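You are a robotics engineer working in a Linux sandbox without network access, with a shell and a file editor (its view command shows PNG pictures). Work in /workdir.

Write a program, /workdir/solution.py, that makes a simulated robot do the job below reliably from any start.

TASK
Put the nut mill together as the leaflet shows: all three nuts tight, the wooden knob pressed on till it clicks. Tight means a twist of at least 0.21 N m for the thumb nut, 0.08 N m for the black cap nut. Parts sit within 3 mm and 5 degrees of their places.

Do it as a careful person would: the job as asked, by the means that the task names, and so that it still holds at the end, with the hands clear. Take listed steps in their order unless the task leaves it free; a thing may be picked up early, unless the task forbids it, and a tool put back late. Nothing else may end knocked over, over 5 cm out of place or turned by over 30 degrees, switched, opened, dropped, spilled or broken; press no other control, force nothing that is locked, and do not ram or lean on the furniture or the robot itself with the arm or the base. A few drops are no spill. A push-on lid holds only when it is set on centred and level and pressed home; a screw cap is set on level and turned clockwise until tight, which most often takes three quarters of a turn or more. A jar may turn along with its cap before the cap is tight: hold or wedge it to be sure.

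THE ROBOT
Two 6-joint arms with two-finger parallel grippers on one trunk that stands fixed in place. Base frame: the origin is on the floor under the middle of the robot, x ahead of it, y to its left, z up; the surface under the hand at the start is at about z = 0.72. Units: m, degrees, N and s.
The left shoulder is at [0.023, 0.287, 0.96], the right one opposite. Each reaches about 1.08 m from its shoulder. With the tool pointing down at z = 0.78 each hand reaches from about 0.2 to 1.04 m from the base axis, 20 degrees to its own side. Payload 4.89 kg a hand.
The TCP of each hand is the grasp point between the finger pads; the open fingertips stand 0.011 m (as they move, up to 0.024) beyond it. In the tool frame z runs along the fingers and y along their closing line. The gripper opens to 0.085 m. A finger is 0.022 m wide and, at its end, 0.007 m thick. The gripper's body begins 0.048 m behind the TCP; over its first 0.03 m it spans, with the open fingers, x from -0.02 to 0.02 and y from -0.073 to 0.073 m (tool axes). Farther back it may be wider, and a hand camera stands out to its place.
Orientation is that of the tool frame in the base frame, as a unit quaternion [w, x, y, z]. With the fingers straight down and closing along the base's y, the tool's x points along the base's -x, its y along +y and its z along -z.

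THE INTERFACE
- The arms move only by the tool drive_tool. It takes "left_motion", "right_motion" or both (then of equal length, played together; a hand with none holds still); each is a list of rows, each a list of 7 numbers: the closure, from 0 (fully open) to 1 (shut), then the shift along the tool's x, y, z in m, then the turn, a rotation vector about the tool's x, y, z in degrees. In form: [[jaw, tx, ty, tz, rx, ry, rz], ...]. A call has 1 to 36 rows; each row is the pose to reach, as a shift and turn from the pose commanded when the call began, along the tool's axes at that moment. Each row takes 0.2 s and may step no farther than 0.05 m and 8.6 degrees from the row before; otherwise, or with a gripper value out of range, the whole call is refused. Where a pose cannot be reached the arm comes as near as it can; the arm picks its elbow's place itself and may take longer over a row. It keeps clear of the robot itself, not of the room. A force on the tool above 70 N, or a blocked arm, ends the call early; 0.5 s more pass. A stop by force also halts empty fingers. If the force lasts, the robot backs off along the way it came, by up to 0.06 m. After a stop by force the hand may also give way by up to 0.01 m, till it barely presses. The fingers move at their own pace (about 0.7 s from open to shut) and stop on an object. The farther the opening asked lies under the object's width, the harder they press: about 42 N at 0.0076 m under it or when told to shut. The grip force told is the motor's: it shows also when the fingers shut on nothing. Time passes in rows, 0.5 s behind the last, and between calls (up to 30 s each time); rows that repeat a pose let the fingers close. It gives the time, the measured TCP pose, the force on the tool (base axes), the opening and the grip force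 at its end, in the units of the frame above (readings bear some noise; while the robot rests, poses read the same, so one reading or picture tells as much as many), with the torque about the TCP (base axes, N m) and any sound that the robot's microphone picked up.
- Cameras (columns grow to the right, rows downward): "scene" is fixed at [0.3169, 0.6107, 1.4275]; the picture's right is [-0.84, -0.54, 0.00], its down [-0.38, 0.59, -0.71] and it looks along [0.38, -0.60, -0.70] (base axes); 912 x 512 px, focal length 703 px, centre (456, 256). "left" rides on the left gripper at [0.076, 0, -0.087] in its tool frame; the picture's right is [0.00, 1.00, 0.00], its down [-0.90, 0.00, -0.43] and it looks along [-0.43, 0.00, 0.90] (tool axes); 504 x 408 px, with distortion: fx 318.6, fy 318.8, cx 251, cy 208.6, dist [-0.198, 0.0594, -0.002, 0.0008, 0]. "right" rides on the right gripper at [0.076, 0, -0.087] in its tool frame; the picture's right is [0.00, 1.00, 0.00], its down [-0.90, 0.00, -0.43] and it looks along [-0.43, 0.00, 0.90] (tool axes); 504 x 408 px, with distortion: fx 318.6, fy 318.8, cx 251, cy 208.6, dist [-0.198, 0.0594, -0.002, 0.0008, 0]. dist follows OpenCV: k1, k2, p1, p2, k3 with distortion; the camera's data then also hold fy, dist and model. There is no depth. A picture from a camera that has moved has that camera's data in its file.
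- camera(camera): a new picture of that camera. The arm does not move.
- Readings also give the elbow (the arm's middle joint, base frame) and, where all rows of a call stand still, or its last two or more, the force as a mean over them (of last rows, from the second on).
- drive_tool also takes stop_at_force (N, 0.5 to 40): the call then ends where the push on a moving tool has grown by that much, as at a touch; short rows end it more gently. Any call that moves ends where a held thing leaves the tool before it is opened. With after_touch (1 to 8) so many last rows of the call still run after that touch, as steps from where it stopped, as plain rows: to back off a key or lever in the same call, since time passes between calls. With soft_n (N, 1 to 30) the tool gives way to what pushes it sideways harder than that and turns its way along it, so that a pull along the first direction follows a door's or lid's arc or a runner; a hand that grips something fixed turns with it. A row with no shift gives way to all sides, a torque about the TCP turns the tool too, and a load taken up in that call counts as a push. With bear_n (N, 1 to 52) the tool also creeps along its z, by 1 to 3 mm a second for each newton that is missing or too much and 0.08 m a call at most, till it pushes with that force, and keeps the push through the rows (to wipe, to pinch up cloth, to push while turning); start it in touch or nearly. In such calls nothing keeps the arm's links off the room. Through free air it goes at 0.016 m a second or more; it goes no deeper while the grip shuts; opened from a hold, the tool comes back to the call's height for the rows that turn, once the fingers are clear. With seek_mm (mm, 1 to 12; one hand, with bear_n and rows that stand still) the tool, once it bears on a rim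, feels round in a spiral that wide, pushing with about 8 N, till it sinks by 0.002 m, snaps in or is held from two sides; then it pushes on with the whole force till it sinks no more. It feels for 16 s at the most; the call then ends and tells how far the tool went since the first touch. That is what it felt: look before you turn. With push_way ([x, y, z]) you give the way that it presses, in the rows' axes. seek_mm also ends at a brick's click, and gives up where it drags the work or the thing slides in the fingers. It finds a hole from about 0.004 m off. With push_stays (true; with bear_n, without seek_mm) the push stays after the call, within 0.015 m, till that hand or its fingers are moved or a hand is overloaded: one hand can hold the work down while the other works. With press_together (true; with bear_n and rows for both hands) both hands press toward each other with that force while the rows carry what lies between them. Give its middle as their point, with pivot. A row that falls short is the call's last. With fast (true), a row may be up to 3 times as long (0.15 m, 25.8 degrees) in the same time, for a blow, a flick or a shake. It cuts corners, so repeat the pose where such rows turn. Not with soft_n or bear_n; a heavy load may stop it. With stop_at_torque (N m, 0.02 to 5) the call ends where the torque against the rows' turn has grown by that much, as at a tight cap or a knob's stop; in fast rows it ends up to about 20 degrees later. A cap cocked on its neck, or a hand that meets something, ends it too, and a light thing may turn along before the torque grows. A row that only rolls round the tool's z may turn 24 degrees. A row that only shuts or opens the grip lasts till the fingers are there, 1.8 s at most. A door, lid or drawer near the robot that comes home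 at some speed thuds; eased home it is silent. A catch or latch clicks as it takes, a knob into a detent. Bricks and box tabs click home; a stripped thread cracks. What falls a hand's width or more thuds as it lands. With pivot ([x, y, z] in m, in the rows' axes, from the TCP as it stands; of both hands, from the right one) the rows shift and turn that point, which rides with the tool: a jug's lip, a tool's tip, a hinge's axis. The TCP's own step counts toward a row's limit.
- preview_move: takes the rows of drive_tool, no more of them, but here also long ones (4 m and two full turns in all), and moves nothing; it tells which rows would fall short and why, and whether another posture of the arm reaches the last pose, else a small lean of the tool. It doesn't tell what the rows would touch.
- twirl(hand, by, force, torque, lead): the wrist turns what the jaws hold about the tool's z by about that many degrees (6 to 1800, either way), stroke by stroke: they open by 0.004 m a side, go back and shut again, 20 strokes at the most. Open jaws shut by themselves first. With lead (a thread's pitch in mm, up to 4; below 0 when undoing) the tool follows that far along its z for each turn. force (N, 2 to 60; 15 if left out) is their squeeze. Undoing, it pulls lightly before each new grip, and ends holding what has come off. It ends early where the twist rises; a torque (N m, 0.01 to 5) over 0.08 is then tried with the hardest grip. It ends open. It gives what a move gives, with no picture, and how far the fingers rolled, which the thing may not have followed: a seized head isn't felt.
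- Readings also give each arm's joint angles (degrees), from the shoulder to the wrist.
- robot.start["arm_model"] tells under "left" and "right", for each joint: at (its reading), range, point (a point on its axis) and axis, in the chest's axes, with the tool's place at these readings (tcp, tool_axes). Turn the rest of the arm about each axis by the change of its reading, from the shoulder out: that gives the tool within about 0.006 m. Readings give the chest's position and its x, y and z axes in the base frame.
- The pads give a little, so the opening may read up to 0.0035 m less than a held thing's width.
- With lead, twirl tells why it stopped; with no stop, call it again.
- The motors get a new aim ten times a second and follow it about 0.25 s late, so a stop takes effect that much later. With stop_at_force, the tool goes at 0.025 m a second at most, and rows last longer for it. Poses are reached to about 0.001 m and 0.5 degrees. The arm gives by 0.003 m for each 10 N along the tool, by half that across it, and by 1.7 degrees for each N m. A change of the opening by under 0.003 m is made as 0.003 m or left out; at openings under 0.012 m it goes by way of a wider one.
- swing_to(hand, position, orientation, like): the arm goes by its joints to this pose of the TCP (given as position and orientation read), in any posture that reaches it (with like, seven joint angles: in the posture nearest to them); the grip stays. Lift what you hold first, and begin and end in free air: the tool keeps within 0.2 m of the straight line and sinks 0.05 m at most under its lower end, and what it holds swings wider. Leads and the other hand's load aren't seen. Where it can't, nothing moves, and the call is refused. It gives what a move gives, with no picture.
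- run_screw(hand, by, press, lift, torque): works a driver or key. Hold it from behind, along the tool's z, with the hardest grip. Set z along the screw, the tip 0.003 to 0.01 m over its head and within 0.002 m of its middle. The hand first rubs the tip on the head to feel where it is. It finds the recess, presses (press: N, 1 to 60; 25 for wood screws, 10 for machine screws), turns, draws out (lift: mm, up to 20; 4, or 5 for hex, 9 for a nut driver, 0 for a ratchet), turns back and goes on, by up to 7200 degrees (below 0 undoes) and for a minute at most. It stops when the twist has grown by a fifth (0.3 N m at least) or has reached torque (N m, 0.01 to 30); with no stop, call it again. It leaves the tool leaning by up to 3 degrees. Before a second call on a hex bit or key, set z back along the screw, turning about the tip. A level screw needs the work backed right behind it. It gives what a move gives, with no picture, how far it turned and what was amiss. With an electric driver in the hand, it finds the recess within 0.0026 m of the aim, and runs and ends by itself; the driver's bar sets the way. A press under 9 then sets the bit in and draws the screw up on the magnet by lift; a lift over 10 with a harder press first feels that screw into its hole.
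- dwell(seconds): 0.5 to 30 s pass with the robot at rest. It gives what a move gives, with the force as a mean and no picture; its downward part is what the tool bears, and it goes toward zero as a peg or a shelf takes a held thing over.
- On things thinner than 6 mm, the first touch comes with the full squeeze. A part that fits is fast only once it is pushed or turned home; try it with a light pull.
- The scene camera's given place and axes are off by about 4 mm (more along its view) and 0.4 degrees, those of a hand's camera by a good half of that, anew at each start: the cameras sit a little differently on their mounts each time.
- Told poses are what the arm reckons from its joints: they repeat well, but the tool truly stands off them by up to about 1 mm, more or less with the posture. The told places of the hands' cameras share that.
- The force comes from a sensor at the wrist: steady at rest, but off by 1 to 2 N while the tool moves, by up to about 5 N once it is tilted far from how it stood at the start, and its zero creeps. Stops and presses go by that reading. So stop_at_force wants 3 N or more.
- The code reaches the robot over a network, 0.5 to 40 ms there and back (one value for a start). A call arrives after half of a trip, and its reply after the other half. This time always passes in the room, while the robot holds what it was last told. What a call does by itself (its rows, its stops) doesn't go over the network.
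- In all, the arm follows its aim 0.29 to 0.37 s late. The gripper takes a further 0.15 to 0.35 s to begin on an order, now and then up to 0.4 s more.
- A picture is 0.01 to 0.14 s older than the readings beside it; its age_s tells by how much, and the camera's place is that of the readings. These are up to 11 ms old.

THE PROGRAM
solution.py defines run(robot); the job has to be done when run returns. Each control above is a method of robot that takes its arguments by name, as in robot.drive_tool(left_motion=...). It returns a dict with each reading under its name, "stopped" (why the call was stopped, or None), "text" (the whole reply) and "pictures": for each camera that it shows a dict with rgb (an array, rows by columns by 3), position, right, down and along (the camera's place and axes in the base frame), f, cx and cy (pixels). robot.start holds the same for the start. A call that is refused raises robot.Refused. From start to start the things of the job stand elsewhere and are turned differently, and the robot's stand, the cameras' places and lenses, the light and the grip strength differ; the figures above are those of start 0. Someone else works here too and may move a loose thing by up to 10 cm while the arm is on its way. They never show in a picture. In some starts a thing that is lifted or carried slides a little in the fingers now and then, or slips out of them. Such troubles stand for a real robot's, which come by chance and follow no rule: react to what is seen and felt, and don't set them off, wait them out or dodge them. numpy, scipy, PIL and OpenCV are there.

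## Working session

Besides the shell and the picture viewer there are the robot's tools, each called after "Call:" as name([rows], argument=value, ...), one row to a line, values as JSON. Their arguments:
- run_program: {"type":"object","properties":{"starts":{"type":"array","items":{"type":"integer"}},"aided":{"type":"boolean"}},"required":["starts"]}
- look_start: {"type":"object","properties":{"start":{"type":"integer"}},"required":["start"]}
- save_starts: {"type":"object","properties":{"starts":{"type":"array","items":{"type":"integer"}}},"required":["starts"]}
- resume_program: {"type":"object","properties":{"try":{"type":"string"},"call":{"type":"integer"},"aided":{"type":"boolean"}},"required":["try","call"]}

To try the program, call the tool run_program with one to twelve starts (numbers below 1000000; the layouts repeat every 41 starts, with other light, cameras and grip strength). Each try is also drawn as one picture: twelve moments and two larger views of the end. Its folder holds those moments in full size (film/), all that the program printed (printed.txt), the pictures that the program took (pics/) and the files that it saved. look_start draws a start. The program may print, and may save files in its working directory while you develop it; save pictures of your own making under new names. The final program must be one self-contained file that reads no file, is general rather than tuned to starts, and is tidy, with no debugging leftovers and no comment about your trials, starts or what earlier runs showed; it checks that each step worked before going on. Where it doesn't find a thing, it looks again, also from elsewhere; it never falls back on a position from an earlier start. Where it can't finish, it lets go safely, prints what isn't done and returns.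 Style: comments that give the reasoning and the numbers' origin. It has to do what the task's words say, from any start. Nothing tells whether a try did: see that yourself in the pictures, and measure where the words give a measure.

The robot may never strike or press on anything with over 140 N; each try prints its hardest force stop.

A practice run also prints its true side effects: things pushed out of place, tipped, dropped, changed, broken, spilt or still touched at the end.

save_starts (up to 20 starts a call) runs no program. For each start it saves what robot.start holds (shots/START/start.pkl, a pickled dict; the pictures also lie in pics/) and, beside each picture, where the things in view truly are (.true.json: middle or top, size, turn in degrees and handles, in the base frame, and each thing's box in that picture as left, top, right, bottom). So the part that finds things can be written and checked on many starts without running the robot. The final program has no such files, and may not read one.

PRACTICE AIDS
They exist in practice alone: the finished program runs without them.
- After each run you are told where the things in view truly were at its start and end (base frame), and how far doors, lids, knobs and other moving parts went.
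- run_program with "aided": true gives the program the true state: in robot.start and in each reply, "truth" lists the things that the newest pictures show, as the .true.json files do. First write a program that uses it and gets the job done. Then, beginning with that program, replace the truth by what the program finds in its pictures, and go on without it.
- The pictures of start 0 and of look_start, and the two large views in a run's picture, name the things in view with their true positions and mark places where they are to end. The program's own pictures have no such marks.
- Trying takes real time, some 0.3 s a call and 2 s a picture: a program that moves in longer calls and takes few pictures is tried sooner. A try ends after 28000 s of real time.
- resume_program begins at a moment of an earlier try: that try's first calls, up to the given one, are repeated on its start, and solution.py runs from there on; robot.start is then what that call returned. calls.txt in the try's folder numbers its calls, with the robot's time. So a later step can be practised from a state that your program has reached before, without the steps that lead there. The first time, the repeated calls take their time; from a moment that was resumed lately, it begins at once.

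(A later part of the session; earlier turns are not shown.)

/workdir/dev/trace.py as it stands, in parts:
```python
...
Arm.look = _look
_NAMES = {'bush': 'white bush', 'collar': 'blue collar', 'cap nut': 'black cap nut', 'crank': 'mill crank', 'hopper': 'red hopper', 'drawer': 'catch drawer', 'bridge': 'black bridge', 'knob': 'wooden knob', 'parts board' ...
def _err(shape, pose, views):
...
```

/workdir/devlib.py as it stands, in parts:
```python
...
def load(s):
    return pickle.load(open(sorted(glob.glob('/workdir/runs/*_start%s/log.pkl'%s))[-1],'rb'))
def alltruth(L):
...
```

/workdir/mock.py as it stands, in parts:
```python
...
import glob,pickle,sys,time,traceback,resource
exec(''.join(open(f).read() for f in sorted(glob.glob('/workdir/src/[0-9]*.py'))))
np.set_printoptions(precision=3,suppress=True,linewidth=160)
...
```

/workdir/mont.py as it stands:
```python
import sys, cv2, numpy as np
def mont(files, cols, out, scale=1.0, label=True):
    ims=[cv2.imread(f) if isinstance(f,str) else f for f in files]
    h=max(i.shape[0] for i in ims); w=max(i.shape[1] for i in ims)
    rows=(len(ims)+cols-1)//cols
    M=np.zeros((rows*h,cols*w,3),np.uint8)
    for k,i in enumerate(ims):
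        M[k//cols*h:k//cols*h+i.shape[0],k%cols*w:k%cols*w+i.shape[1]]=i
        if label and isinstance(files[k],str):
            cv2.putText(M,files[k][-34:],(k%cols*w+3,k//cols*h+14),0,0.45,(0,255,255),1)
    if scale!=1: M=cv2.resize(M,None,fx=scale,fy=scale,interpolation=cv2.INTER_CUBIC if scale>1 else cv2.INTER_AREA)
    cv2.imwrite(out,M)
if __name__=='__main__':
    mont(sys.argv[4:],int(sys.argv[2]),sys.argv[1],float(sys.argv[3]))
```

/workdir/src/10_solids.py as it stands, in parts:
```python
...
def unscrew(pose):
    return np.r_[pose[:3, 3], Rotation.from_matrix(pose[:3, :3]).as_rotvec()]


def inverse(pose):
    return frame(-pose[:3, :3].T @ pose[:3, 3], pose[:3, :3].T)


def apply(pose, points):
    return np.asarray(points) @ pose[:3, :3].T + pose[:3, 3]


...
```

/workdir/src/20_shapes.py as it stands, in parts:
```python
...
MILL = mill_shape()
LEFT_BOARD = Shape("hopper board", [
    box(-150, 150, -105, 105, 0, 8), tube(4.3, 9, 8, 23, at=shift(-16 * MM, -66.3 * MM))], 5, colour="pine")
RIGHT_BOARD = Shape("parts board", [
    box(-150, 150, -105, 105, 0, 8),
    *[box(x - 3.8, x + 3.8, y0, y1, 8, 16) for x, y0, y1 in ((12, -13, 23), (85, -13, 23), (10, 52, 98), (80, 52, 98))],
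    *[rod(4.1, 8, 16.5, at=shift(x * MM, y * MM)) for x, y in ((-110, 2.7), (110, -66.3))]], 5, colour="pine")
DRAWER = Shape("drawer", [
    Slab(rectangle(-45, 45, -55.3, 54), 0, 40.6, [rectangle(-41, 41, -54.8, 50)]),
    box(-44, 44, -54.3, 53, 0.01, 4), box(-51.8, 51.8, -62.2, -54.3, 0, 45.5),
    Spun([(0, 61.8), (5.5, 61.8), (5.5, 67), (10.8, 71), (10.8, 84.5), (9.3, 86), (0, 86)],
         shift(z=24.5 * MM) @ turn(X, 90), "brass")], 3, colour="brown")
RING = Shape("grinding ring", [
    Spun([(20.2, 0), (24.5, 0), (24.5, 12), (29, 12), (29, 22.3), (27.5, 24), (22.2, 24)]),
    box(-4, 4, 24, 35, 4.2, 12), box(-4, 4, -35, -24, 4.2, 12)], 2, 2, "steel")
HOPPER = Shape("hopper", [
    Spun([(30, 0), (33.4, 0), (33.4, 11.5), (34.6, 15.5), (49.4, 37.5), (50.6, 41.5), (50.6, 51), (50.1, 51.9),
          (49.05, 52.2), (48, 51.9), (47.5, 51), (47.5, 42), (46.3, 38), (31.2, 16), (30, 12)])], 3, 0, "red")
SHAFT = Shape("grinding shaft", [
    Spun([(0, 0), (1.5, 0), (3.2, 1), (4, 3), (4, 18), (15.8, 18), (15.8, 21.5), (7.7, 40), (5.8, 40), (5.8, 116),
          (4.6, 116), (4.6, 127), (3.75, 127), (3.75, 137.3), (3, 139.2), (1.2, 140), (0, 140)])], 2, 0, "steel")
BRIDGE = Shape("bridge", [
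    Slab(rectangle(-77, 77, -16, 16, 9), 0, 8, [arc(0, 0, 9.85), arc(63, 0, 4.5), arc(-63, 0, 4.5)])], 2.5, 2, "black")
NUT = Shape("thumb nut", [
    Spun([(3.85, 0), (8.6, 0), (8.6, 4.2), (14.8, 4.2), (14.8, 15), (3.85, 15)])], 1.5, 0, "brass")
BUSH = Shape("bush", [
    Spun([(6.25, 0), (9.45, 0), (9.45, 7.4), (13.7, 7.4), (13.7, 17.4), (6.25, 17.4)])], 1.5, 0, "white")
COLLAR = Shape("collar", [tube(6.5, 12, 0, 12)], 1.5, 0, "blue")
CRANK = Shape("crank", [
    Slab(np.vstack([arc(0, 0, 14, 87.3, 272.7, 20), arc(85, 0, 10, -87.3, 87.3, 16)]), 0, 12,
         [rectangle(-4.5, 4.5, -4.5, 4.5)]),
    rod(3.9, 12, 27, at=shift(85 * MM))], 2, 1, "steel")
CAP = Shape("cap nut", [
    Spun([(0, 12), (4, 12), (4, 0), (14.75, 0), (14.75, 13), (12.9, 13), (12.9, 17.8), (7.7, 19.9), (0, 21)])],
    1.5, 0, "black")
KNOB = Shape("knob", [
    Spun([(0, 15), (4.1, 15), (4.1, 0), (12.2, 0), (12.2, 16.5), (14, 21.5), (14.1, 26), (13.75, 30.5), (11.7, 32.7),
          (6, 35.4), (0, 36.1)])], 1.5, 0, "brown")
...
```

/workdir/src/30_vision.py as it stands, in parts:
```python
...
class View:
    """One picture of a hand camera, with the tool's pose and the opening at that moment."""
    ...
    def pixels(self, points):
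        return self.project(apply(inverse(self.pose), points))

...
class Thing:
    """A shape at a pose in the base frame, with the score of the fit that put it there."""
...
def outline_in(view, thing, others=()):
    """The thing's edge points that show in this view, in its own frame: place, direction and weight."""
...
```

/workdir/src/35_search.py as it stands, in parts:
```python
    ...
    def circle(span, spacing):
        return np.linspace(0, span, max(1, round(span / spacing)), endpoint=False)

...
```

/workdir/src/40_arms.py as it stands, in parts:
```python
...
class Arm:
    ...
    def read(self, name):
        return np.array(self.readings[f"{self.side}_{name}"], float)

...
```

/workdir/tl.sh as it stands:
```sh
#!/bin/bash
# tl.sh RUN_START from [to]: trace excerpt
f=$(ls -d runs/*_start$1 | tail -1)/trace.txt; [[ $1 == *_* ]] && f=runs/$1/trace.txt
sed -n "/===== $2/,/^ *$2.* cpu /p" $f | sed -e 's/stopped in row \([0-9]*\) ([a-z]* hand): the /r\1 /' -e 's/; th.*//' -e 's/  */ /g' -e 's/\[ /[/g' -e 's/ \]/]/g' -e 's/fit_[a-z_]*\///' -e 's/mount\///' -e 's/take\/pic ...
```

```bash
cd /workdir && for s in 65 67; do echo; ./tl.sh $s knob | grep -B9 -A3 "held thing left" | head -12; done; ./tl.sh 65 "first thumb" | grep -E "PLAN|TROUBLE|STOP|ERR|tilt" | head -40; ./tl.sh 58 "second thumb" | sed -n '61,100p'; ./tl.sh 58 bush | head -20
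```

```text
 settle knob [147, 148] score 0.51 [-259.5 -98.2 22.] ERR [0.5 0.8 1.2] tilt 80/82
 settle knob [147, 148] score 0.51 [-259.4 -98.2 22.] ERR [0.5 0.8 1.2] tilt 80/82
 PLAN knob left cost 1.8/0.8 width 28 lean 35 -> 45 grip [-12.6 0. 38.6]
1440.0 l [-311.9 -98.3 87.1] off [-0.1 -0.1 -0.] 0.1d F [-1.1 3.2 1.8] Mz 0.16 gap 39.6 pick/go 
 fit knob pick [149] score 0.48 moved [-0.2 -0.1 -0.] 0.0d ERR [0.3 0.7 1.2] tilt 80/82
1443.5 l [-277.8 -99. 38.] off [-0.6 0.3 -0.1] 0.2d F [-1.1 3.1 1.7] Mz 0.15 gap 39.6 pick/close_in 
1445.0 l [-277.9 -99. 38.1] off [-0.6 0.4 0.] 0.2d F [-1.3 3.3 2.2] Mz 0.15 gap 27.6 pick/set_jaws 
 fit knob refit_load [150] score 0.45 moved [-0.3 0.3 -0.2] 0.0d ERR [-0.1 1. 1.] tilt 80/83
 fit knob refit_load [150] score 0.47 moved [1.1 -0.4 -0.3] 5.9d ERR [-0.5 0.2 -2.1] tilt 79/83
1447.1 l [-277.1 -97.9 208.2] off [-77.9 369. -56.] 106.2d F [-1.2 3.2 2.] Mz 0.15 gap 0.0 insert/carry/go STOP r5 held thing left the tool
TROUBLE the left hand didn't get through: r5 held thing left the tool
1448.5 l [-277. -97.8 208.1] off [0.1 -0.1 -0.1] 0.2d F [-1.4 3. 1.2] Mz 0.16 gap 40.0 recover/let_go/set_jaws {'heard': 'thud, thud, thud'}

 settle knob [108, 109] score 0.52 [-179.9 -74.9 22.6] ERR [-0.5 0.2 -0.1] tilt 85/85
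 settle knob [108, 109] score 0.52 [-180.2 -74.8 22.9] ERR [-0.4 0.4 0.2] tilt 83/85
 PLAN knob left cost 2.0/0.8 width 28 lean 38 -> 45 grip [-12.6 0. 38.6]
1100.2 l [-233.1 -56.8 85.3] off [0.1 0.4 -0.3] 0.2d F [2.1 -0.8 -0.2] Mz -0.23 gap 40.5 pick/go 
 fit knob pick [110] score 0.52 moved [-0.2 -0.2 -0.] 0.0d ERR [-0.6 0.3 0.2] tilt 83/85
1103.6 l [-197.6 -68.9 38.1] off [0. -0.3 0.1] 0.2d F [1.9 -0.8 0.7] Mz -0.24 gap 40.5 pick/close_in 
1105.1 l [-197.6 -68.9 38.1] off [0. -0.3 0.1] 0.2d F [2.2 -0.7 0.8] Mz -0.25 gap 27.6 pick/set_jaws 
 fit knob refit_load [111] score 0.41 moved [-0.2 -0.1 0.1] 0.0d ERR [-0.7 0.2 0.3] tilt 83/85
 fit knob refit_load [111] score 0.50 moved [0.4 0.2 4.3] 1.0d ERR [-1.3 -0.5 -3.1] tilt 82/85
1107.8 l [-197.5 -69. 218.] off [-35.5 291.4 -46.5] 97.6d F [0.8 -0.7 0.5] Mz -0.15 gap 0.0 insert/carry/go STOP r5 held thing left the tool
TROUBLE the left hand didn't get through: r5 held thing left the tool
1109.3 l [-197.5 -68.8 218.] off [0.2 -0. -0.] 0.1d F [1.2 -0.6 0.3] Mz -0.18 gap 40.0 recover/let_go/set_jaws {'heard': 'thud, thud, thud, thud'}
 settle thumb nut [51, 52] score 0.41 [249.9 -117.7 9.2] ERR [0.4 0.3 -0.6] tilt 34/31
 settle thumb nut [51, 52] score 0.41 [249.8 -117.7 9.3] ERR [0.4 0.3 -0.5] tilt 34/31
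 PLAN thumb nut right cost 1.3/0.5 width 30 lean 19 -> 15 grip [4.6 0. 26.8]
 fit thumb nut pick [53] score 0.35 moved [0.7 0.3 0.] 0.0d ERR [1.1 0.5 -0.6] tilt 34/31
 fit thumb nut refit_load [54] score 0.19 moved [-0. 0.6 -0.] 0.0d ERR [1. 0.2 -0.6] tilt 35/30
 fit thumb nut refit_load [54] score 0.42 moved [-0.5 0.3 0.1] 3.8d ERR [4.1 -0. -1.1] tilt 63/30
TROUBLE the right hand has no clear way insert/carry/go
 445.0 r [249.5 -117.3 28.5] off [0. 0.2 1.1] 0.4d F [0.1 0.3 0.3] Mz 0.05 gap 30.0 recover/put_down STOP r10 force on the tool 
 fit mill body refit_mill [55] score 0.44 moved [0.1 0.2 0.1] 0.1d ERR [-0.2 -0.2 0.2] tilt 0/0
 settle thumb nut [56, 57] score 0.46 [249.8 -120.5 6.2] ERR [0.1 -0.5 -1.5] tilt 6/12
 settle thumb nut [56, 57] score 0.48 [249.8 -120.5 6.2] ERR [0. -0.5 -1.5] tilt 6/12
 PLAN thumb nut right cost 1.3/0.7 width 30 lean 6 -> 0 grip [-6. 0. 27.4]
 fit thumb nut pick [58] score 0.51 moved [-0.1 0.1 0.] 0.0d ERR [-0. -0.4 -1.5] tilt 6/12
 fit thumb nut refit_load [59] score 0.38 moved [0.8 0.3 0.1] 0.0d ERR [0.7 -0.1 -1.5] tilt 6/12
 fit thumb nut refit_load [59] score 0.42 moved [0.3 0.3 -0.5] 0.5d ERR [0.2 -0.1 -1.4] tilt 11/12
 472.3 r [249.8 -129.4 143.7] off [-124.5 -185.3 -76.2] 5.9d F [-0.4 0.2 0.1] Mz -0.01 gap 0.0 insert/carry/go STOP r4 held thing left the tool
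TROUBLE the right hand didn't get through: r4 held thing left the tool
 fit mill body refit_mill [60] score 0.43 moved [-0. -0.1 -0.] 0.0d ERR [-0.2 -0.3 0.2] tilt 0/0
 found thumb nut score 0.52 [690.2 -333.1 730.1] yaw 127 ERR [0.2 -0.1 1.1] tilt 20/13
 settle thumb nut [67, 68] score 0.42 [250.6 -118.7 7.5] ERR [-0.1 -0.4 -0.2] tilt 13/13
 settle thumb nut [67, 68] score 0.40 [250.5 -118.8 7.4] ERR [-0.2 -0.4 -0.4] tilt 10/13
 PLAN thumb nut right cost 1.3/0.9 width 30 lean 4 -> 15 grip [-1.2 0. 28.3]
 fit thumb nut pick [69] score 0.47 moved [0.1 0. -0.] 0.0d ERR [-0.1 -0.4 -0.2] tilt 13/13
 fit thumb nut refit_load [70] score 0.27 moved [-0.4 -0.1 0.] 0.0d ERR [-0.4 -0.5 -0.2] tilt 13/13
 fit thumb nut refit_load [70] score 0.33 moved [0.9 -0.1 -0.2] 4.5d ERR [2.8 -0.7 -0.8] tilt 28/13
 fit thumb nut refit_load [71] score 0.29 moved [-0. 0. -0.1] 0.0d ERR [-0.2 -0.2 -0.2] tilt 0/2
 fit thumb nut refit_load [71] score 0.34 moved [0.2 0.1 -0.4] 0.8d ERR [0.7 -0.1 -1.3] tilt 4/2
 fit mill body refit_mill [71] score 0.58 moved [-0.3 -0.1 -0.1] 0.0d ERR [-0.5 -0.4 0.1] tilt 0/0
 fit thumb nut height_above [72] score 0.47 moved [0.1 -0.2 -1.9] 1.3d ERR [-0.5 -0.3 -1.4] tilt 1/0
 fit mill body refit_mill [73] score 0.40 moved [1.2 0.1 0.] 0.2d ERR [0.7 -0.3 0.2] tilt 0/0
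 629.5 r [63.4 -0.3 180.7] off [-0.4 -0.3 0.6] 55.9d F [-0.5 -0.2 0.6] Mz 0.00 gap 28.3 tighten/stroke/turn_to STOP r6 torque grew by the amount asked
 fit thumb nut height_above [74] score 0.44 moved [0.1 -0.3 -2.5] 1.8d ERR [0.5 -0.3 -1.3] tilt 2/0
 628.5 l [-56.9 -22.2 188.8] off [-2.8 -0.4 -1.2] 3.1d F [-1.4 -4.6 6.1] Mz 0.08 gap 30.0 insert/slide/press {'the left tool went since the first touch': '[-0.0028, -0.00
 630.1 l [-58.9 -17.1 205.8] off [1.8 1.4 -3.4] 0.6d F [-0.4 -0.8 -3.2] Mz 0.07 gap 30.0 insert/slide 
 631.3 l [-58.4 -17.8 212.3] off [1.1 0.9 -2.1] 0.4d F [-0.5 -1.3 -3.3] Mz 0.12 gap 30.0 insert/carry/go 
 fit thumb nut refit_load [75] score 0.40 moved [-0.1 0.1 0.2] 0.0d ERR [6.1 2.7 -1.2] tilt 0/8
 fit thumb nut refit_load [75] score 0.46 moved [0.3 0.1 -0.4] 0.1d ERR [8.5 3.8 -1.3] tilt 0/8
 fit mill body refit_mill [75] score 0.41 moved [0.2 -0. -0.] 0.0d ERR [0.7 -0.3 -0.4] tilt 0/0
 634.6 l [-56.5 -18.4 189.1] off [0.1 0.1 8.9] 0.3d F [-0.7 -1.4 -1.3] Mz 0.12 gap 30.0 insert/slide STOP r12 force on the tool 
 651.8 l [-53.6 -22.2 186.8] off [-3.7 -3. -2.3] 3.9d F [0.5 -3.3 4.8] Mz 0.10 gap 30.0 insert/slide/press {'the left tool went since the first touch': '[-0.0033, -0.003,
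 653.0 l [-53.4 -23.6 179.4] off [-1.4 -0.2 -0.8] 0.5d F [-3.6 -3.4 4.] Mz 0.12 gap 29.7 insert/slide 
 654.6 l [-53.5 -23.6 179.2] off [-1.4 -0.1 -1.] 0.5d F [-0.9 -1.6 -1.8] Mz 0.16 gap 41.9 let_go/set_jaws 
 656.2 l [-39.8 -67.3 213.5] off [0.4 1. -3.3] 0.6d F [-0.4 -1.4 -2.7] Mz 0.14 gap 41.9 let_go/back_off 
 fit thumb nut height_above [76] score 0.03 moved [-0. -0.1 1.2] 0.8d ERR [40.3 2.7 70.9] tilt 1/180
TROUBLE the thumb nut doesn't sit right mount
 658.0 l [-25.4 -111.9 250.3] off [0.3 0.9 -2.1] 0.3d F [-0.5 -0.5 -2.6] Mz 0.03 gap 41.9 recover/back_off 
 661.7 l [-501.6 -270.9 281.2] off [1.1 -0.2 0.4] 0.4d F [-0.5 -0.1 -0.2] Mz 0.00 gap 41.9 check_mill/look_at/park/go 
 665.1 r [-2. -74.8 293.2] off [0.1 0.4 -1.] 0.3d F [0.5 -1.1 0.3] Mz 0.01 gap 41.6 check_mill/look_at 
 667.1 r [-2.1 -74.9 293.4] off [-0. 0.3 -0.3] 0.1d F [0.6 -1. 0.1] Mz 0.00 gap 85.1 check_mill/look_at/set_jaws 
 fit mill body refit_mill [77] score 0.45 moved [-0. 0.6 0.] 0.1d ERR [0.7 0.3 -0.3] tilt 0/0
 669.0 r [-59.1 -11.8 241.1] off [0.3 -0. -0.6] 0.3d F [0.6 -0.8 -0.2] Mz -0.02 gap 85.1 closely 
 672.2 r [-19.6 20.6 226.1] off [0.4 -0.3 0.4] 0.3d F [-0.2 -2.7 -2.7] Mz -0.10 gap 85.1 closely 
 settle thumb nut [78, 79] score 0.02 [-65. -7.6 166.4] ERR [32.6 5.1 67.7] tilt 28/180
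 settle thumb nut [78, 79] score 0.02 [-61.3 -3.8 166.1] ERR [36.5 1.5 67.4] tilt 89/180
 settle thumb nut [78, 79] score 0.09 [-71.2 -21. 7.2] ERR [19.3 10.6 -91.6] tilt 63/180
 settle thumb nut [78, 79] score 0.08 [4.1 -71.9 15.1] ERR [-28.8 -66.6 -83.7] tilt 101/180
 found thumb nut score 0.09 [686.3 28.6 727.4] yaw -128 ERR [19.3 10.6 -91.6] tilt 63/180
 680.5 r [396.9 -305.6 280.] off [-1.3 0.5 0.1] 0.3d F [0.9 -0.8 -0.1] Mz -0.01 gap 85.1 locate/overview/look_at/park/go 
 684.4 l [-20.5 -21.9 258.6] off [0.9 0.6 -1.3] 0.2d F [-1.4 0.1 -0.1] Mz -0.05 gap 41.9 locate/overview/look_at 
 685.8 l [-20.6 -21.8 258.6] off [0.5 0.4 -0.7] 0.1d F [-0.6 0. -0.2] Mz -0.05 gap 85.1 locate/overview/look_at/set_jaws 
 688.9 l [-96.1 -115. 245.3] off [0.4 0.1 -0.4] 0.3d F [-0.4 0.8 0.3] Mz 0.02 gap 85.1 locate/overview/look_at 
 692.7 l [-199.6 -23.2 195.5] off [0.4 0.6 -0.1] 0.3d F [0.2 2. 1.8] Mz -0.01 gap 85.1 locate/overview/look_at 
 697.0 l [-116.4 48.8 219.8] off [-0.1 -0.1 0.5] 0.4d F [-0.9 1.2 1.8] Mz 0.13 gap 85.1 locate/overview/look_at 
 702.2 l [-104. -1.4 252.5] off [0.4 -0.7 0.4] 0.3d F [-0.5 0.3 -0.1] Mz -0.02 gap 85.1 locate/overview/look_at 
 706.5 l [2.6 -122. 197.5] off [-0.1 -0.3 -0.1] 0.3d F [-0.4 -1.3 -2.7] Mz 0.06 gap 85.1 locate/overview/look_at 
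 found thumb nut score 0.04 [622. -53.6 733.7] yaw 51 ERR [-45. -71.6 -85.3] tilt 77/180
 729.5 l [-501.2 -271.7 280.5] off [-0.9 -0.8 -0.3] 0.4d F [-0.4 -0.6 0.1] Mz 0.00 gap 85.1 locate/overview/look_at/park/go 
 732.5 r [221.6 20.3 252.9] off [0.1 -0.5 -0.3] 0.3d F [1.2 -0.3 -0.2] Mz -0.05 gap 85.1 locate/overview/look_at 
 735.7 r [295.3 -105.9 242.8] off [0.1 -0.3 0.] 0.3d F [0.1 -1.3 -0.2] Mz 0.02 gap 85.1 locate/overview/look_at 
 739.6 r [404.4 -20.2 194.7] off [0.3 0.1 0.9] 0.2d F [-1.4 -3.9 -1.6] Mz -0.10 gap 85.1 locate/overview/look_at 
 743.8 r [300.9 63.3 219.] off [0.3 0.4 0.4] 0.3d F [-0.3 -1.8 -1.9] Mz -0.09 gap 85.1 locate/overview/look_at 
 748.7 r [315.6 3.2 248.9] off [-0. -0. -0.] 0.2d F [1. -0.1 -0.1] Mz -0.01 gap 85.1 locate/overview/look_at 
===== bush
 878.4 l [-502.1 -270.4 281.] off [0.3 0.2 0.2] 0.3d F [-0.5 -0.2 -0.1] Mz 0.00 gap 85.1 closely/park/go 
 881.2 r [137.1 -190.9 90.6] off [0.7 0.3 -0.1] 0.2d F [0.7 -1.3 0.2] Mz 0.00 gap 85.1 closely 
 884.4 r [165.7 -142.1 70.6] off [0.4 -0.2 -0.5] 0.3d F [-0.6 -1.9 -2.1] Mz -0.12 gap 85.1 closely 
 settle bush [106, 107] score 0.38 [135.7 -182.8 13.7] ERR [0.3 0.9 0.8] tilt 90/90
 settle bush [106, 107] score 0.39 [135.7 -182.8 13.7] ERR [0.3 0.8 0.7] tilt 90/90
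 PLAN bush left cost 3.9/1.8 width 27 lean 30 -> 60 grip [15.1 0. 28.1]
 904.9 r [397.8 -304.4 279.3] off [0. -0.4 -0.6] 0.3d F [1.6 -0.7 -0.2] Mz 0.00 gap 85.1 pick/go/park/go 
 910.0 l [130. -230.9 80.] off [1.2 0.6 -0.6] 0.2d F [-0.5 -0.3 -0.4] Mz 0.06 gap 39.3 pick/go 
 fit bush pick [108] score 0.52 moved [0.3 -0.2 0.] 0.0d ERR [0.6 0.6 0.7] tilt 90/90
 913.1 l [133.8 -200.9 28.3] off [0.9 0.2 -0.5] 0.2d F [-0.5 -0.5 -0.6] Mz 0.07 gap 39.3 pick/close_in 
 914.5 l [133.8 -200.9 28.3] off [0.9 0.2 -0.5] 0.4d F [-0.3 -0.3 -0.5] Mz 0.04 gap 28.1 pick/set_jaws 
 fit bush refit_load [109] score 0.29 moved [0.4 0.3 0.2] 0.0d ERR [1. -0.1 1.] tilt 90/90
 fit bush refit_load [109] score 0.28 moved [0.2 -0.1 -0.3] 1.2d ERR [4.5 -0.5 -0.1] tilt 74/90
 922.4 l [3.3 -13.5 252.3] off [0.4 0.4 -0.3] 0.2d F [-1. -1.3 -2.6] Mz 0.12 gap 28.1 insert/carry/go 
 fit bush refit_load [110] score 0.46 moved [0.4 0.2 -0.1] 0.0d ERR [0.3 0.2 -0.3] tilt 0/0
 fit bush refit_load [110] score 0.48 moved [-0.3 -0.6 1.2] 1.1d ERR [4.3 1.4 -5.3] tilt 16/0
 fit mill body refit_mill [110] score 0.02 moved [0.1 0. 0.] 0.0d ERR [0.8 0.3 -0.3] tilt 0/0
TROUBLE the mill body isn't where it was insert/refit_mill
 930.3 l [133.8 -201.4 53.3] off [-0.1 0.2 -0.2] 0.3d F [-0.7 -0.5 -0.9] Mz 0.06 gap 26.7 recover/put_down/carry/go 
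```

```bash
cd /workdir && cat > vl.py <<'E'
"""helpers for the views.pkl logs"""
import glob,pickle,sys,os,time
exec(''.join(open(f).read() for f in sorted(glob.glob('/workdir/src/[0-9]*.py'))))
from mont import mont
np.set_printoptions(precision=1,suppress=True,linewidth=170)
BYNAME={s.name:s for s in (MILL,LEFT_BOARD,RIGHT_BOARD,DRAWER,RING,HOPPER,SHAFT,BRIDGE,NUT,BUSH,COLLAR,CRANK,CAP,KNOB)}
NAMES={'bush':'white bush','collar':'blue collar','cap nut':'black cap nut','crank':'mill crank','hopper':'red hopper','drawer':'catch drawer','bridge':'black bridge','knob':'wooden knob','parts board':'mill parts board'}
def runs(pat='*'): return sorted(os.path.dirname(f) for f in glob.glob('/workdir/runs/%s/views.pkl'%pat))
def entries(run):
    if isinstance(run,int): run=runs('*_start%d'%run)[-1]
    elif '/' not in run: run='/workdir/runs/'+run
    f=open(run+'/views.pkl','rb'); out=[]
    while True:
        try: out.append(pickle.load(f))
        except (EOFError,pickle.UnpicklingError): return out
def view(e,mount=None,gain=None):
    v=View(dict(e['meta'],rgb=cv2.imdecode(e['png'],1)),e['pose'],e['mount'] if mount is None else mount,e['gain'] if gain is None else gain,e['gap']); v.n=e['n']; return v
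def things(e): return [Thing(BYNAME[n],p.copy()) for n,p,m in e['things']]
def truth(e,name,near=None):
    c=[t for t in e['truth'] if t['name']==NAMES.get(name,name)]
    return min(c,key=lambda t:0 if near is None else np.linalg.norm(near-t['centre'])) if c else None
def p6(pose): return unscrew(pose)*np.repeat((1000,57.296),3)
def draw(view,things,scale=2,crop=None,others=(),gamma=.7,size=None,label=None):
    im=(255*(view.rgb[...,::-1]/255)**gamma).astype(np.uint8)
    im=cv2.resize(im,None,fx=scale,fy=scale,interpolation=cv2.INTER_CUBIC)
    for t in things:
        P,T,w=outline_in(view,t,[o for o in others if o is not t])
        px=(view.pixels(apply(t.pose,P))+.5)*scale-.5
        for (u,v),ww in zip(px,w): cv2.circle(im,(int(u*16),int(v*16)),12,(0,255,0) if ww>.8 else (255,0,255),-1,cv2.LINE_AA,4)
    if crop:
        c=(view.pixels(things[0].middle)*scale).astype(int); h=int(crop*scale/2)
        im=cv2.copyMakeBorder(im,h,h,h,h,0); c=np.clip(c,0,view.size*scale); im=im[c[1]:c[1]+2*h,c[0]:c[0]+2*h]
    if size: im=cv2.resize(im,(size,size*im.shape[0]//im.shape[1]),interpolation=cv2.INTER_AREA)
    im=cv2.rotate(im,cv2.ROTATE_180)
    if label: cv2.putText(im,label,(4,16),0,.5,(0,255,255),1,cv2.LINE_AA)
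    return im
def sheet(ims,cols,path='/workdir/v/a.png'):
    ims=list(ims)+[ims[0]*0]*(-len(ims)%cols); cv2.imwrite(path,np.vstack([np.hstack(ims[k:k+cols]) for k in range(0,len(ims),cols)]))
E
cat > t30.py <<'E'
from vl import *
for r in runs('020*'):
    E=entries(r); base=None
    for i,e in enumerate(E):
        if e['load']:
            n,p=e['load']; sh=BYNAME[n]; v=view(e); t=truth(e,n,apply(v.tool@p,sh.middle))
            if not t: print(r[-2:],e['n'],n,'no truth'); continue
            c=apply(inverse(v.tool),t['centre'])*1000
            if e['where'].endswith('pick'):
                base=c; t0=truth(E[i-1],n,np.array(t['centre'])); print(r[-2:],e['n'],n,'pick: moved by the grip',(np.subtract(t['centre'],t0['centre'])*1000) if t0 else None,'exp-true in tool',apply(p,sh.middle)*1000-c,end=' ')
                if not E[min(i+1,len(E)-1)]['load']: print()
            else: print('  | slide',c-base,'tilt',t['tilt'],e['side'])
E
python t30.py
```

```text
56 20 drawer pick: moved by the grip [0. 0. 0.] exp-true in tool [-0.3  0.5  0.5]   | slide [-2.   0.1 -0. ] tilt 4 left
56 26 grinding ring pick: moved by the grip [0. 0. 0.] exp-true in tool [-0.5 -0.1  0.2]   | slide [-0.1 -0.3  0.4] tilt 0 right
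56 32 hopper pick: moved by the grip [0. 0. 0.] exp-true in tool [ 0.  -0.  -0.3]   | slide [0.6 0.  0.4] tilt 1 left
56 38 grinding shaft pick: moved by the grip [0. 0. 0.] exp-true in tool [ 0.   0.3 -0.7]   | slide [ 0.1  0.5 -0.2] tilt 1 left
56 44 bridge pick: moved by the grip [0. 0. 0.] exp-true in tool [-0.6  0.1  0.7]   | slide [-0.3  0.7 -0.1] tilt 0 right
56 50 thumb nut pick: moved by the grip [-1.  0.  1.] exp-true in tool [-0.3 -0.7  1.5]   | slide [0.1 0.  0.3] tilt 2 right
56 58 thumb nut pick: moved by the grip [0. 0. 0.] exp-true in tool [-0.2  0.4  1.9]   | slide [0.6 0.7 0.2] tilt 1 right
56 66 bush pick: moved by the grip [0. 0. 0.] exp-true in tool [-0.5  0.5  0.2]   | slide [-0.3  0.9 -0.2] tilt 0 right
56 72 collar pick: moved by the grip [0. 0. 0.] exp-true in tool [-0.5 -0.3 -0.2]   | slide [ 0.  -0.5  0.3] tilt 179 right
56 79 crank pick: moved by the grip [0. 1. 0.] exp-true in tool [ 0.7 -1.  -1.5]   | slide [0.9 0.5 0. ] tilt 6 right
56 85 cap nut pick: moved by the grip [0. 0. 0.] exp-true in tool [-0.3 -0.7  0.1]   | slide [-0.1  0.2 -1. ] tilt 0 right
56 99 knob pick: moved by the grip [1. 0. 1.] exp-true in tool [-1.3 -0.1  0.2]   | slide [-1.   0.4 -0.3] tilt 4 right
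56 106 knob pick: moved by the grip [0. 0. 0.] exp-true in tool [-0.  -0.8  0.1]   | slide [ 0.6 -0.4 -0.6] tilt 5 right
57 20 drawer pick: moved by the grip [0. 0. 0.] exp-true in tool [-0.2 -0.1  0.6]   | slide [0.4 0.3 2.1] tilt 5 left
57 26 grinding ring pick: moved by the grip [0. 0. 0.] exp-true in tool [-0.1 -0.8 -0. ]   | slide [ 0.2 -1.2 -0.3] tilt 1 left
57 32 hopper pick: moved by the grip [-1. -2.  0.] exp-true in tool [ 1.2  1.2 -0.1]   | slide [ 0.1 -0.   0.2] tilt 0 left
57 38 grinding shaft pick: moved by the grip [0. 0. 0.] exp-true in tool [0.1 0.2 0.1]   | slide [0.1 0.9 0.1] tilt 3 left
57 44 bridge pick: moved by the grip [0. 0. 0.] exp-true in tool [0.1 0.  0.5]   | slide [ 0.1 -0.3  0. ] tilt 0 right
57 50 thumb nut pick: moved by the grip [0. 0. 1.] exp-true in tool [ 0.4 -0.3  1.6]   | slide [ 0.3 -0.   1. ] tilt 0 right
57 58 thumb nut pick: moved by the grip [-1.  1.  1.] exp-true in tool [-0.7  0.4  1.9]   | slide [-0.1  0.5  0.4] tilt 0 right
57 66 bush pick: moved by the grip [0. 0. 0.] exp-true in tool [ 0.4  0.6 -0.5]   | slide [ 0.2 -0.2 -1. ] tilt 1 left
57 72 collar pick: moved by the grip [0. 0. 0.] exp-true in tool [0.1 0.3 0.2]   | slide [-0.6  0.3 -0.1] tilt 1 right
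57 79 crank pick: moved by the grip [-1.  0.  0.] exp-true in tool [ 0.8 -1.  -0.8]   | slide [ 0.9 -0.4 -0.7] tilt 1 right
57 85 cap nut pick: moved by the grip [0. 0. 0.] exp-true in tool [ 0.2  0.1 -0.1]   | slide [ 0.6  0.2 -0.7] tilt 0 right
57 107 knob pick: moved by the grip [1. 1. 0.] exp-true in tool [-0.7 -1.6 -0.1] 
57 111 knob pick: moved by the grip [0. 0. 1.] exp-true in tool [-0.9 -0.2  0.1] 
57 115 knob pick: moved by the grip [0. 0. 0.] exp-true in tool [0.2 0.5 0. ] 
57 119 knob pick: moved by the grip [0. 0. 0.] exp-true in tool [ 0.  -0.5  0.1] 
57 126 knob pick: moved by the grip [0. 0. 0.] exp-true in tool [-0.1 -0.5  0.1] 
57 130 knob pick: moved by the grip [0. 0. 0.] exp-true in tool [ 0.1 -0.5 -0. ] 
57 134 knob pick: moved by the grip [0. 0. 0.] exp-true in tool [0.5 0.4 0. ] 
57 138 knob pick: moved by the grip [ 1. -1.  0.] exp-true in tool [ 0.5  0.9 -0.3] 
57 145 knob pick: moved by the grip [0. 0. 0.] exp-true in tool [ 0.4  0.2 -0.2] 
57 149 knob pick: moved by the grip [0. 0. 0.] exp-true in tool [ 0.4  0.6 -0.1] 
57 153 knob pick: moved by the grip [0. 0. 0.] exp-true in tool [0.1 0.6 0. ] 
57 157 knob pick: moved by the grip [0. 0. 0.] exp-true in tool [-0.1  0.6  0. ] 
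58 20 drawer pick: moved by the grip [-1.  0.  0.] exp-true in tool [-0.6 -0.6 -0.2]   | slide [-0.3 -0.4  0.4] tilt 4 right
58 26 grinding ring pick: moved by the grip [0. 0. 0.] exp-true in tool [ 0.2 -0.  -0.7]   | slide [-0.4  0.7  0.1] tilt 1 left
58 32 hopper pick: moved by the grip [-1. -1.  0.] exp-true in tool [ 1.8 -0.1 -0.2]   | slide [-0.  -0.7  0.5] tilt 1 left
58 38 grinding shaft pick: moved by the grip [0. 0. 0.] exp-true in tool [ 0.  -0.2  0.6]   | slide [-0.   0.   0.1] tilt 0 right
58 44 bridge pick: moved by the grip [0. 0. 0.] exp-true in tool [-0.2 -0.3  0.4]   | slide [-0.4 -0.6  0. ] tilt 0 right
58 50 thumb nut pick: moved by the grip [0. 0. 1.] exp-true in tool [-1.1  0.2  2. ]   | slide [-0.1 -1.2  0.3] tilt 0 left
58 58 thumb nut pick: moved by the grip [0. 0. 1.] exp-true in tool [-0.8 -0.5  1.7] 
58 69 thumb nut pick: moved by the grip [0. 0. 1.] exp-true in tool [-1.7  0.2  0.7] 
58 73 thumb nut pick: moved by the grip [0. 0. 0.] exp-true in tool [-0.   0.2 -0.3]   | slide [ 0.7 -0.1  0.2] tilt 5 left
  | slide [ 0.3 -0.4 -1.4] tilt 8 left
58 109 bush pick: moved by the grip [0. 1. 0.] exp-true in tool [-0.9 -0.3 -0.3]   | slide [-1.1 -0.  -0.3] tilt 0 left
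58 115 bush pick: moved by the grip [0. 0. 0.] exp-true in tool [-0.8 -0.1  0.4]   | slide [-0.4  0.  -0.8] tilt 0 left
58 121 bush pick: moved by the grip [0. 0. 0.] exp-true in tool [-0.5 -0.3  0. ]   | slide [-0.8 -1.1 -1.5] tilt 1 left
60 20 drawer pick: moved by the grip [0. 0. 0.] exp-true in tool [-0.9  0.7  0.6] 
60 24 drawer pick: moved by the grip [0. 0. 0.] exp-true in tool [-0.6  0.7  0.9] 
60 28 drawer pick: moved by the grip [-1.  1.  0.] exp-true in tool [-0.8 -0.8  0.6] 
60 32 drawer pick: moved by the grip [0. 0. 0.] exp-true in tool [-0.9 -0.1  0.7] 
60 39 drawer pick: moved by the grip [0. 0. 0.] exp-true in tool [-0.7  0.   0.5] 
60 43 drawer pick: moved by the grip [0. 0. 0.] exp-true in tool [-0.6  0.3  0.8] 
60 47 drawer pick: moved by the grip [0. 0. 0.] exp-true in tool [-1.  -0.   0.6] 
60 51 drawer pick: moved by the grip [0. 0. 0.] exp-true in tool [-0.6  0.   0.3] 
60 58 drawer pick: moved by the grip [ 0. -1.  0.] exp-true in tool [-1.4  0.9  0.4] 
60 62 drawer pick: moved by the grip [ 0. -1.  0.] exp-true in tool [-1.3  0.4  0.8] 
60 66 drawer pick: moved by the grip [0. 0. 0.] exp-true in tool [-0.7  0.3  0.3] 
60 70 drawer pick: moved by the grip [0. 0. 0.] exp-true in tool [-0.9  0.4  0.6] 
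60 76 grinding ring pick: moved by the grip [0. 0. 0.] exp-true in tool [-0.4  0.9  0.2]   | slide [ 0.  -0.1  0.9] tilt 0 right
60 82 hopper pick: moved by the grip [0. 0. 0.] exp-true in tool [-0.8  0.5 -0.6]   | slide [1.7 0.4 1.2] tilt 0 left
60 88 grinding shaft pick: moved by the grip [0. 0. 0.] exp-true in tool [ 0.  -0.3  1.2]   | slide [ 4.9 -0.6  3.9] tilt 2 left
60 94 bridge pick: moved by the grip [1. 0. 0.] exp-true in tool [-0.9 -0.2  0.2]   | slide [ 0.7 -0.6 -0.2] tilt 1 right
  | slide [ 0.2 -0.4  0.4] tilt 1 right
  | slide [-0.1 -0.5  0.3] tilt 0 right
60 102 bridge pick: moved by the grip [ 1. -1.  0.] exp-true in tool [-1.8 -0.1  0.3]   | slide [ 0.1 -0.4  0.5] tilt 1 right
  | slide [-0.5 -0.1 -0.6] tilt 1 right
  | slide [-0.8  0.2 -0.5] tilt 1 right
60 110 bridge pick: moved by the grip [1. 0. 0.] exp-true in tool [-1.8  0.5  0.2]   | slide [-0.9 -0.4  2.5] tilt 0 right
  | slide [-0.6 -0.8  2.7] tilt 1 right
  | slide [-0.1 -0.7  2.2] tilt 1 right
61 20 drawer pick: moved by the grip [-1.  0.  0.] exp-true in tool [-0.3  1.5 -0.5]   | slide [ 0.6  0.3 -0.2] tilt 4 right
61 26 grinding ring pick: moved by the grip [0. 0. 0.] exp-true in tool [ 0.9  0.1 -0.3]   | slide [-0.1 -0.5  0.8] tilt 0 left
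  | slide [ 1.2  0.1 -0.3] tilt 0 left
  | slide [ 1.8  0.1 -0. ] tilt 0 left
61 34 grinding ring pick: moved by the grip [0. 0. 0.] exp-true in tool [ 0.1  0.6 -0.2]   | slide [-0.2  0.5  0.7] tilt 0 left
  | slide [-0.6  0.1  0.1] tilt 0 left
  | slide [-0.5 -0.4 -0.3] tilt 0 left
61 42 grinding ring pick: moved by the grip [0. 1. 0.] exp-true in tool [ 0.4  0.1 -0.3]   | slide [-0.5 -0.6  0.8] tilt 0 left
  | slide [-0.7 -0.7  0.4] tilt 0 left
  | slide [-0.9 -0.9 -0.2] tilt 1 left
65 20 drawer pick: moved by the grip [0. 1. 0.] exp-true in tool [-0.1 -1.  -0.9]   | slide [-0.8 -0.4  0.1] tilt 4 left
65 26 grinding ring pick: moved by the grip [0. 0. 0.] exp-true in tool [-0.4 -0.5 -0.7]   | slide [-0.8 -0.6  0.7] tilt 0 left
65 32 hopper pick: moved by the grip [1. 1. 0.] exp-true in tool [ 1.1 -0.7 -1. ]   | slide [-0.   0.4  5.4] tilt 2 right
65 38 grinding shaft pick: moved by the grip [0. 0. 1.] exp-true in tool [-0.1 -0.6 -0.7] 
65 42 grinding shaft pick: moved by the grip [1. 0. 0.] exp-true in tool [ 0.5  0.3 -0.7]   | slide [ 0.8 -0.1  0.8] tilt 0 left
65 48 bridge pick: moved by the grip [0. 0. 0.] exp-true in tool [-0.1 -0.2  0.7]   | slide [-0.6 -0.1  0.1] tilt 0 right
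65 54 thumb nut pick: moved by the grip [0. 1. 0.] exp-true in tool [-0.8 -0.5  0.9] 
65 59 thumb nut pick: moved by the grip [0. 0. 0.] exp-true in tool [ 0.2 -0.4  1.5] 
65 70 thumb nut pick: moved by the grip [0. 0. 0.] exp-true in tool [ 0.1 -0.4  0.3]   | slide [ 0.3 -0.2  0.1] tilt 2 right
65 78 thumb nut pick: moved by the grip [1. 0. 1.] exp-true in tool [-0.5 -0.5  1.7]   | slide [-0.1  0.2  1.2] tilt 1 left
65 88 crank pick: moved by the grip [0. 0. 0.] exp-true in tool [0.3 0.3 0.4] 
65 94 knob pick: moved by the grip [0. 0. 0.] exp-true in tool [ 0.1 -0.5  1. ] 
65 100 collar pick: moved by the grip [0. 0. 0.] exp-true in tool [-0.  -0.7  0.2] 
65 106 collar pick: moved by the grip [0. 1. 0.] exp-true in tool [-0.  -0.6  0.6] 
65 113 bush pick: moved by the grip [0. 0. 0.] exp-true in tool [ 0.3  0.3 -1. ] 
65 117 bush pick: moved by the grip [0. 0. 0.] exp-true in tool [-0.1 -0.8 -1.1]   | slide [ 1.2 -0.2 -0.6] tilt 2 left
65 123 collar pick: moved by the grip [0. 0. 0.] exp-true in tool [0.4 0.2 0.7]   | slide [-0.1  0.4 -0.3] tilt 3 right
65 130 crank pick: moved by the grip [0. 0. 1.] exp-true in tool [ 0.5 -0.4 -0.6]   | slide [ 0.2 -0.7  0. ] tilt 1 right
65 136 cap nut pick: moved by the grip [0. 0. 1.] exp-true in tool [0.2 0.2 0.8]   | slide [0.3 0.5 1. ] tilt 0 right
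65 150 knob pick: moved by the grip [0. 0. 0.] exp-true in tool [ 0.1 -0.3 -1.4] 
67 20 drawer pick: moved by the grip [0. 0. 0.] exp-true in tool [-0.2 -0.4 -0.5]   | slide [ 0.3  0.8 -0.1] tilt 4 left
67 26 grinding ring pick: moved by the grip [-1.  0.  0.] exp-true in tool [ 0.3  0.5 -0.5]   | slide [-0.   0.2 -0.1] tilt 0 left
67 32 hopper pick: moved by the grip [ 1. -1.  0.] exp-true in tool [ 1.1 -0.2 -0.5]   | slide [ 0.1 -0.4  0.3] tilt 0 left
67 38 grinding shaft pick: moved by the grip [0. 0. 0.] exp-true in tool [-0.8 -0.1 -1. ]   | slide [-0.2 -0.7  0.8] tilt 0 left
67 44 bridge pick: moved by the grip [1. 0. 0.] exp-true in tool [ 0.8 -1.   1.6]   | slide [-0.5 -0.4  3.4] tilt 4 right
67 50 thumb nut pick: moved by the grip [0. 0. 1.] exp-true in tool [0.4 0.8 1.7]   | slide [0.3 0.2 0.5] tilt 0 right
67 66 thumb nut pick: moved by the grip [0. 1. 1.] exp-true in tool [0.6 1.  2.8]   | slide [ 0.3  0.1 -0.1] tilt 0 right
67 74 bush pick: moved by the grip [-1.  0.  0.] exp-true in tool [-0.3  0.6  1.6]   | slide [-0.5  1.1  0.7] tilt 0 right
67 80 collar pick: moved by the grip [0. 0. 0.] exp-true in tool [0.2 0.5 1.4]   | slide [ 0.4  0.2 -0.7] tilt 3 right
67 87 crank pick: moved by the grip [0. 0. 1.] exp-true in tool [ 0.  -0.9  0.9]   | slide [-0.8 -1.   0.2] tilt 0 right
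67 93 cap nut pick: moved by the grip [1. 0. 1.] exp-true in tool [ 0.5 -0.7  1.1]   | slide [-0.1 -0.6  0. ] tilt 0 right
67 107 knob pick: moved by the grip [0. 0. 0.] exp-true in tool [0.7 0.4 1.3] 
67 111 knob pick: moved by the grip [0. 0. 0.] exp-true in tool [ 0.1  0.6 -0.2] 
```

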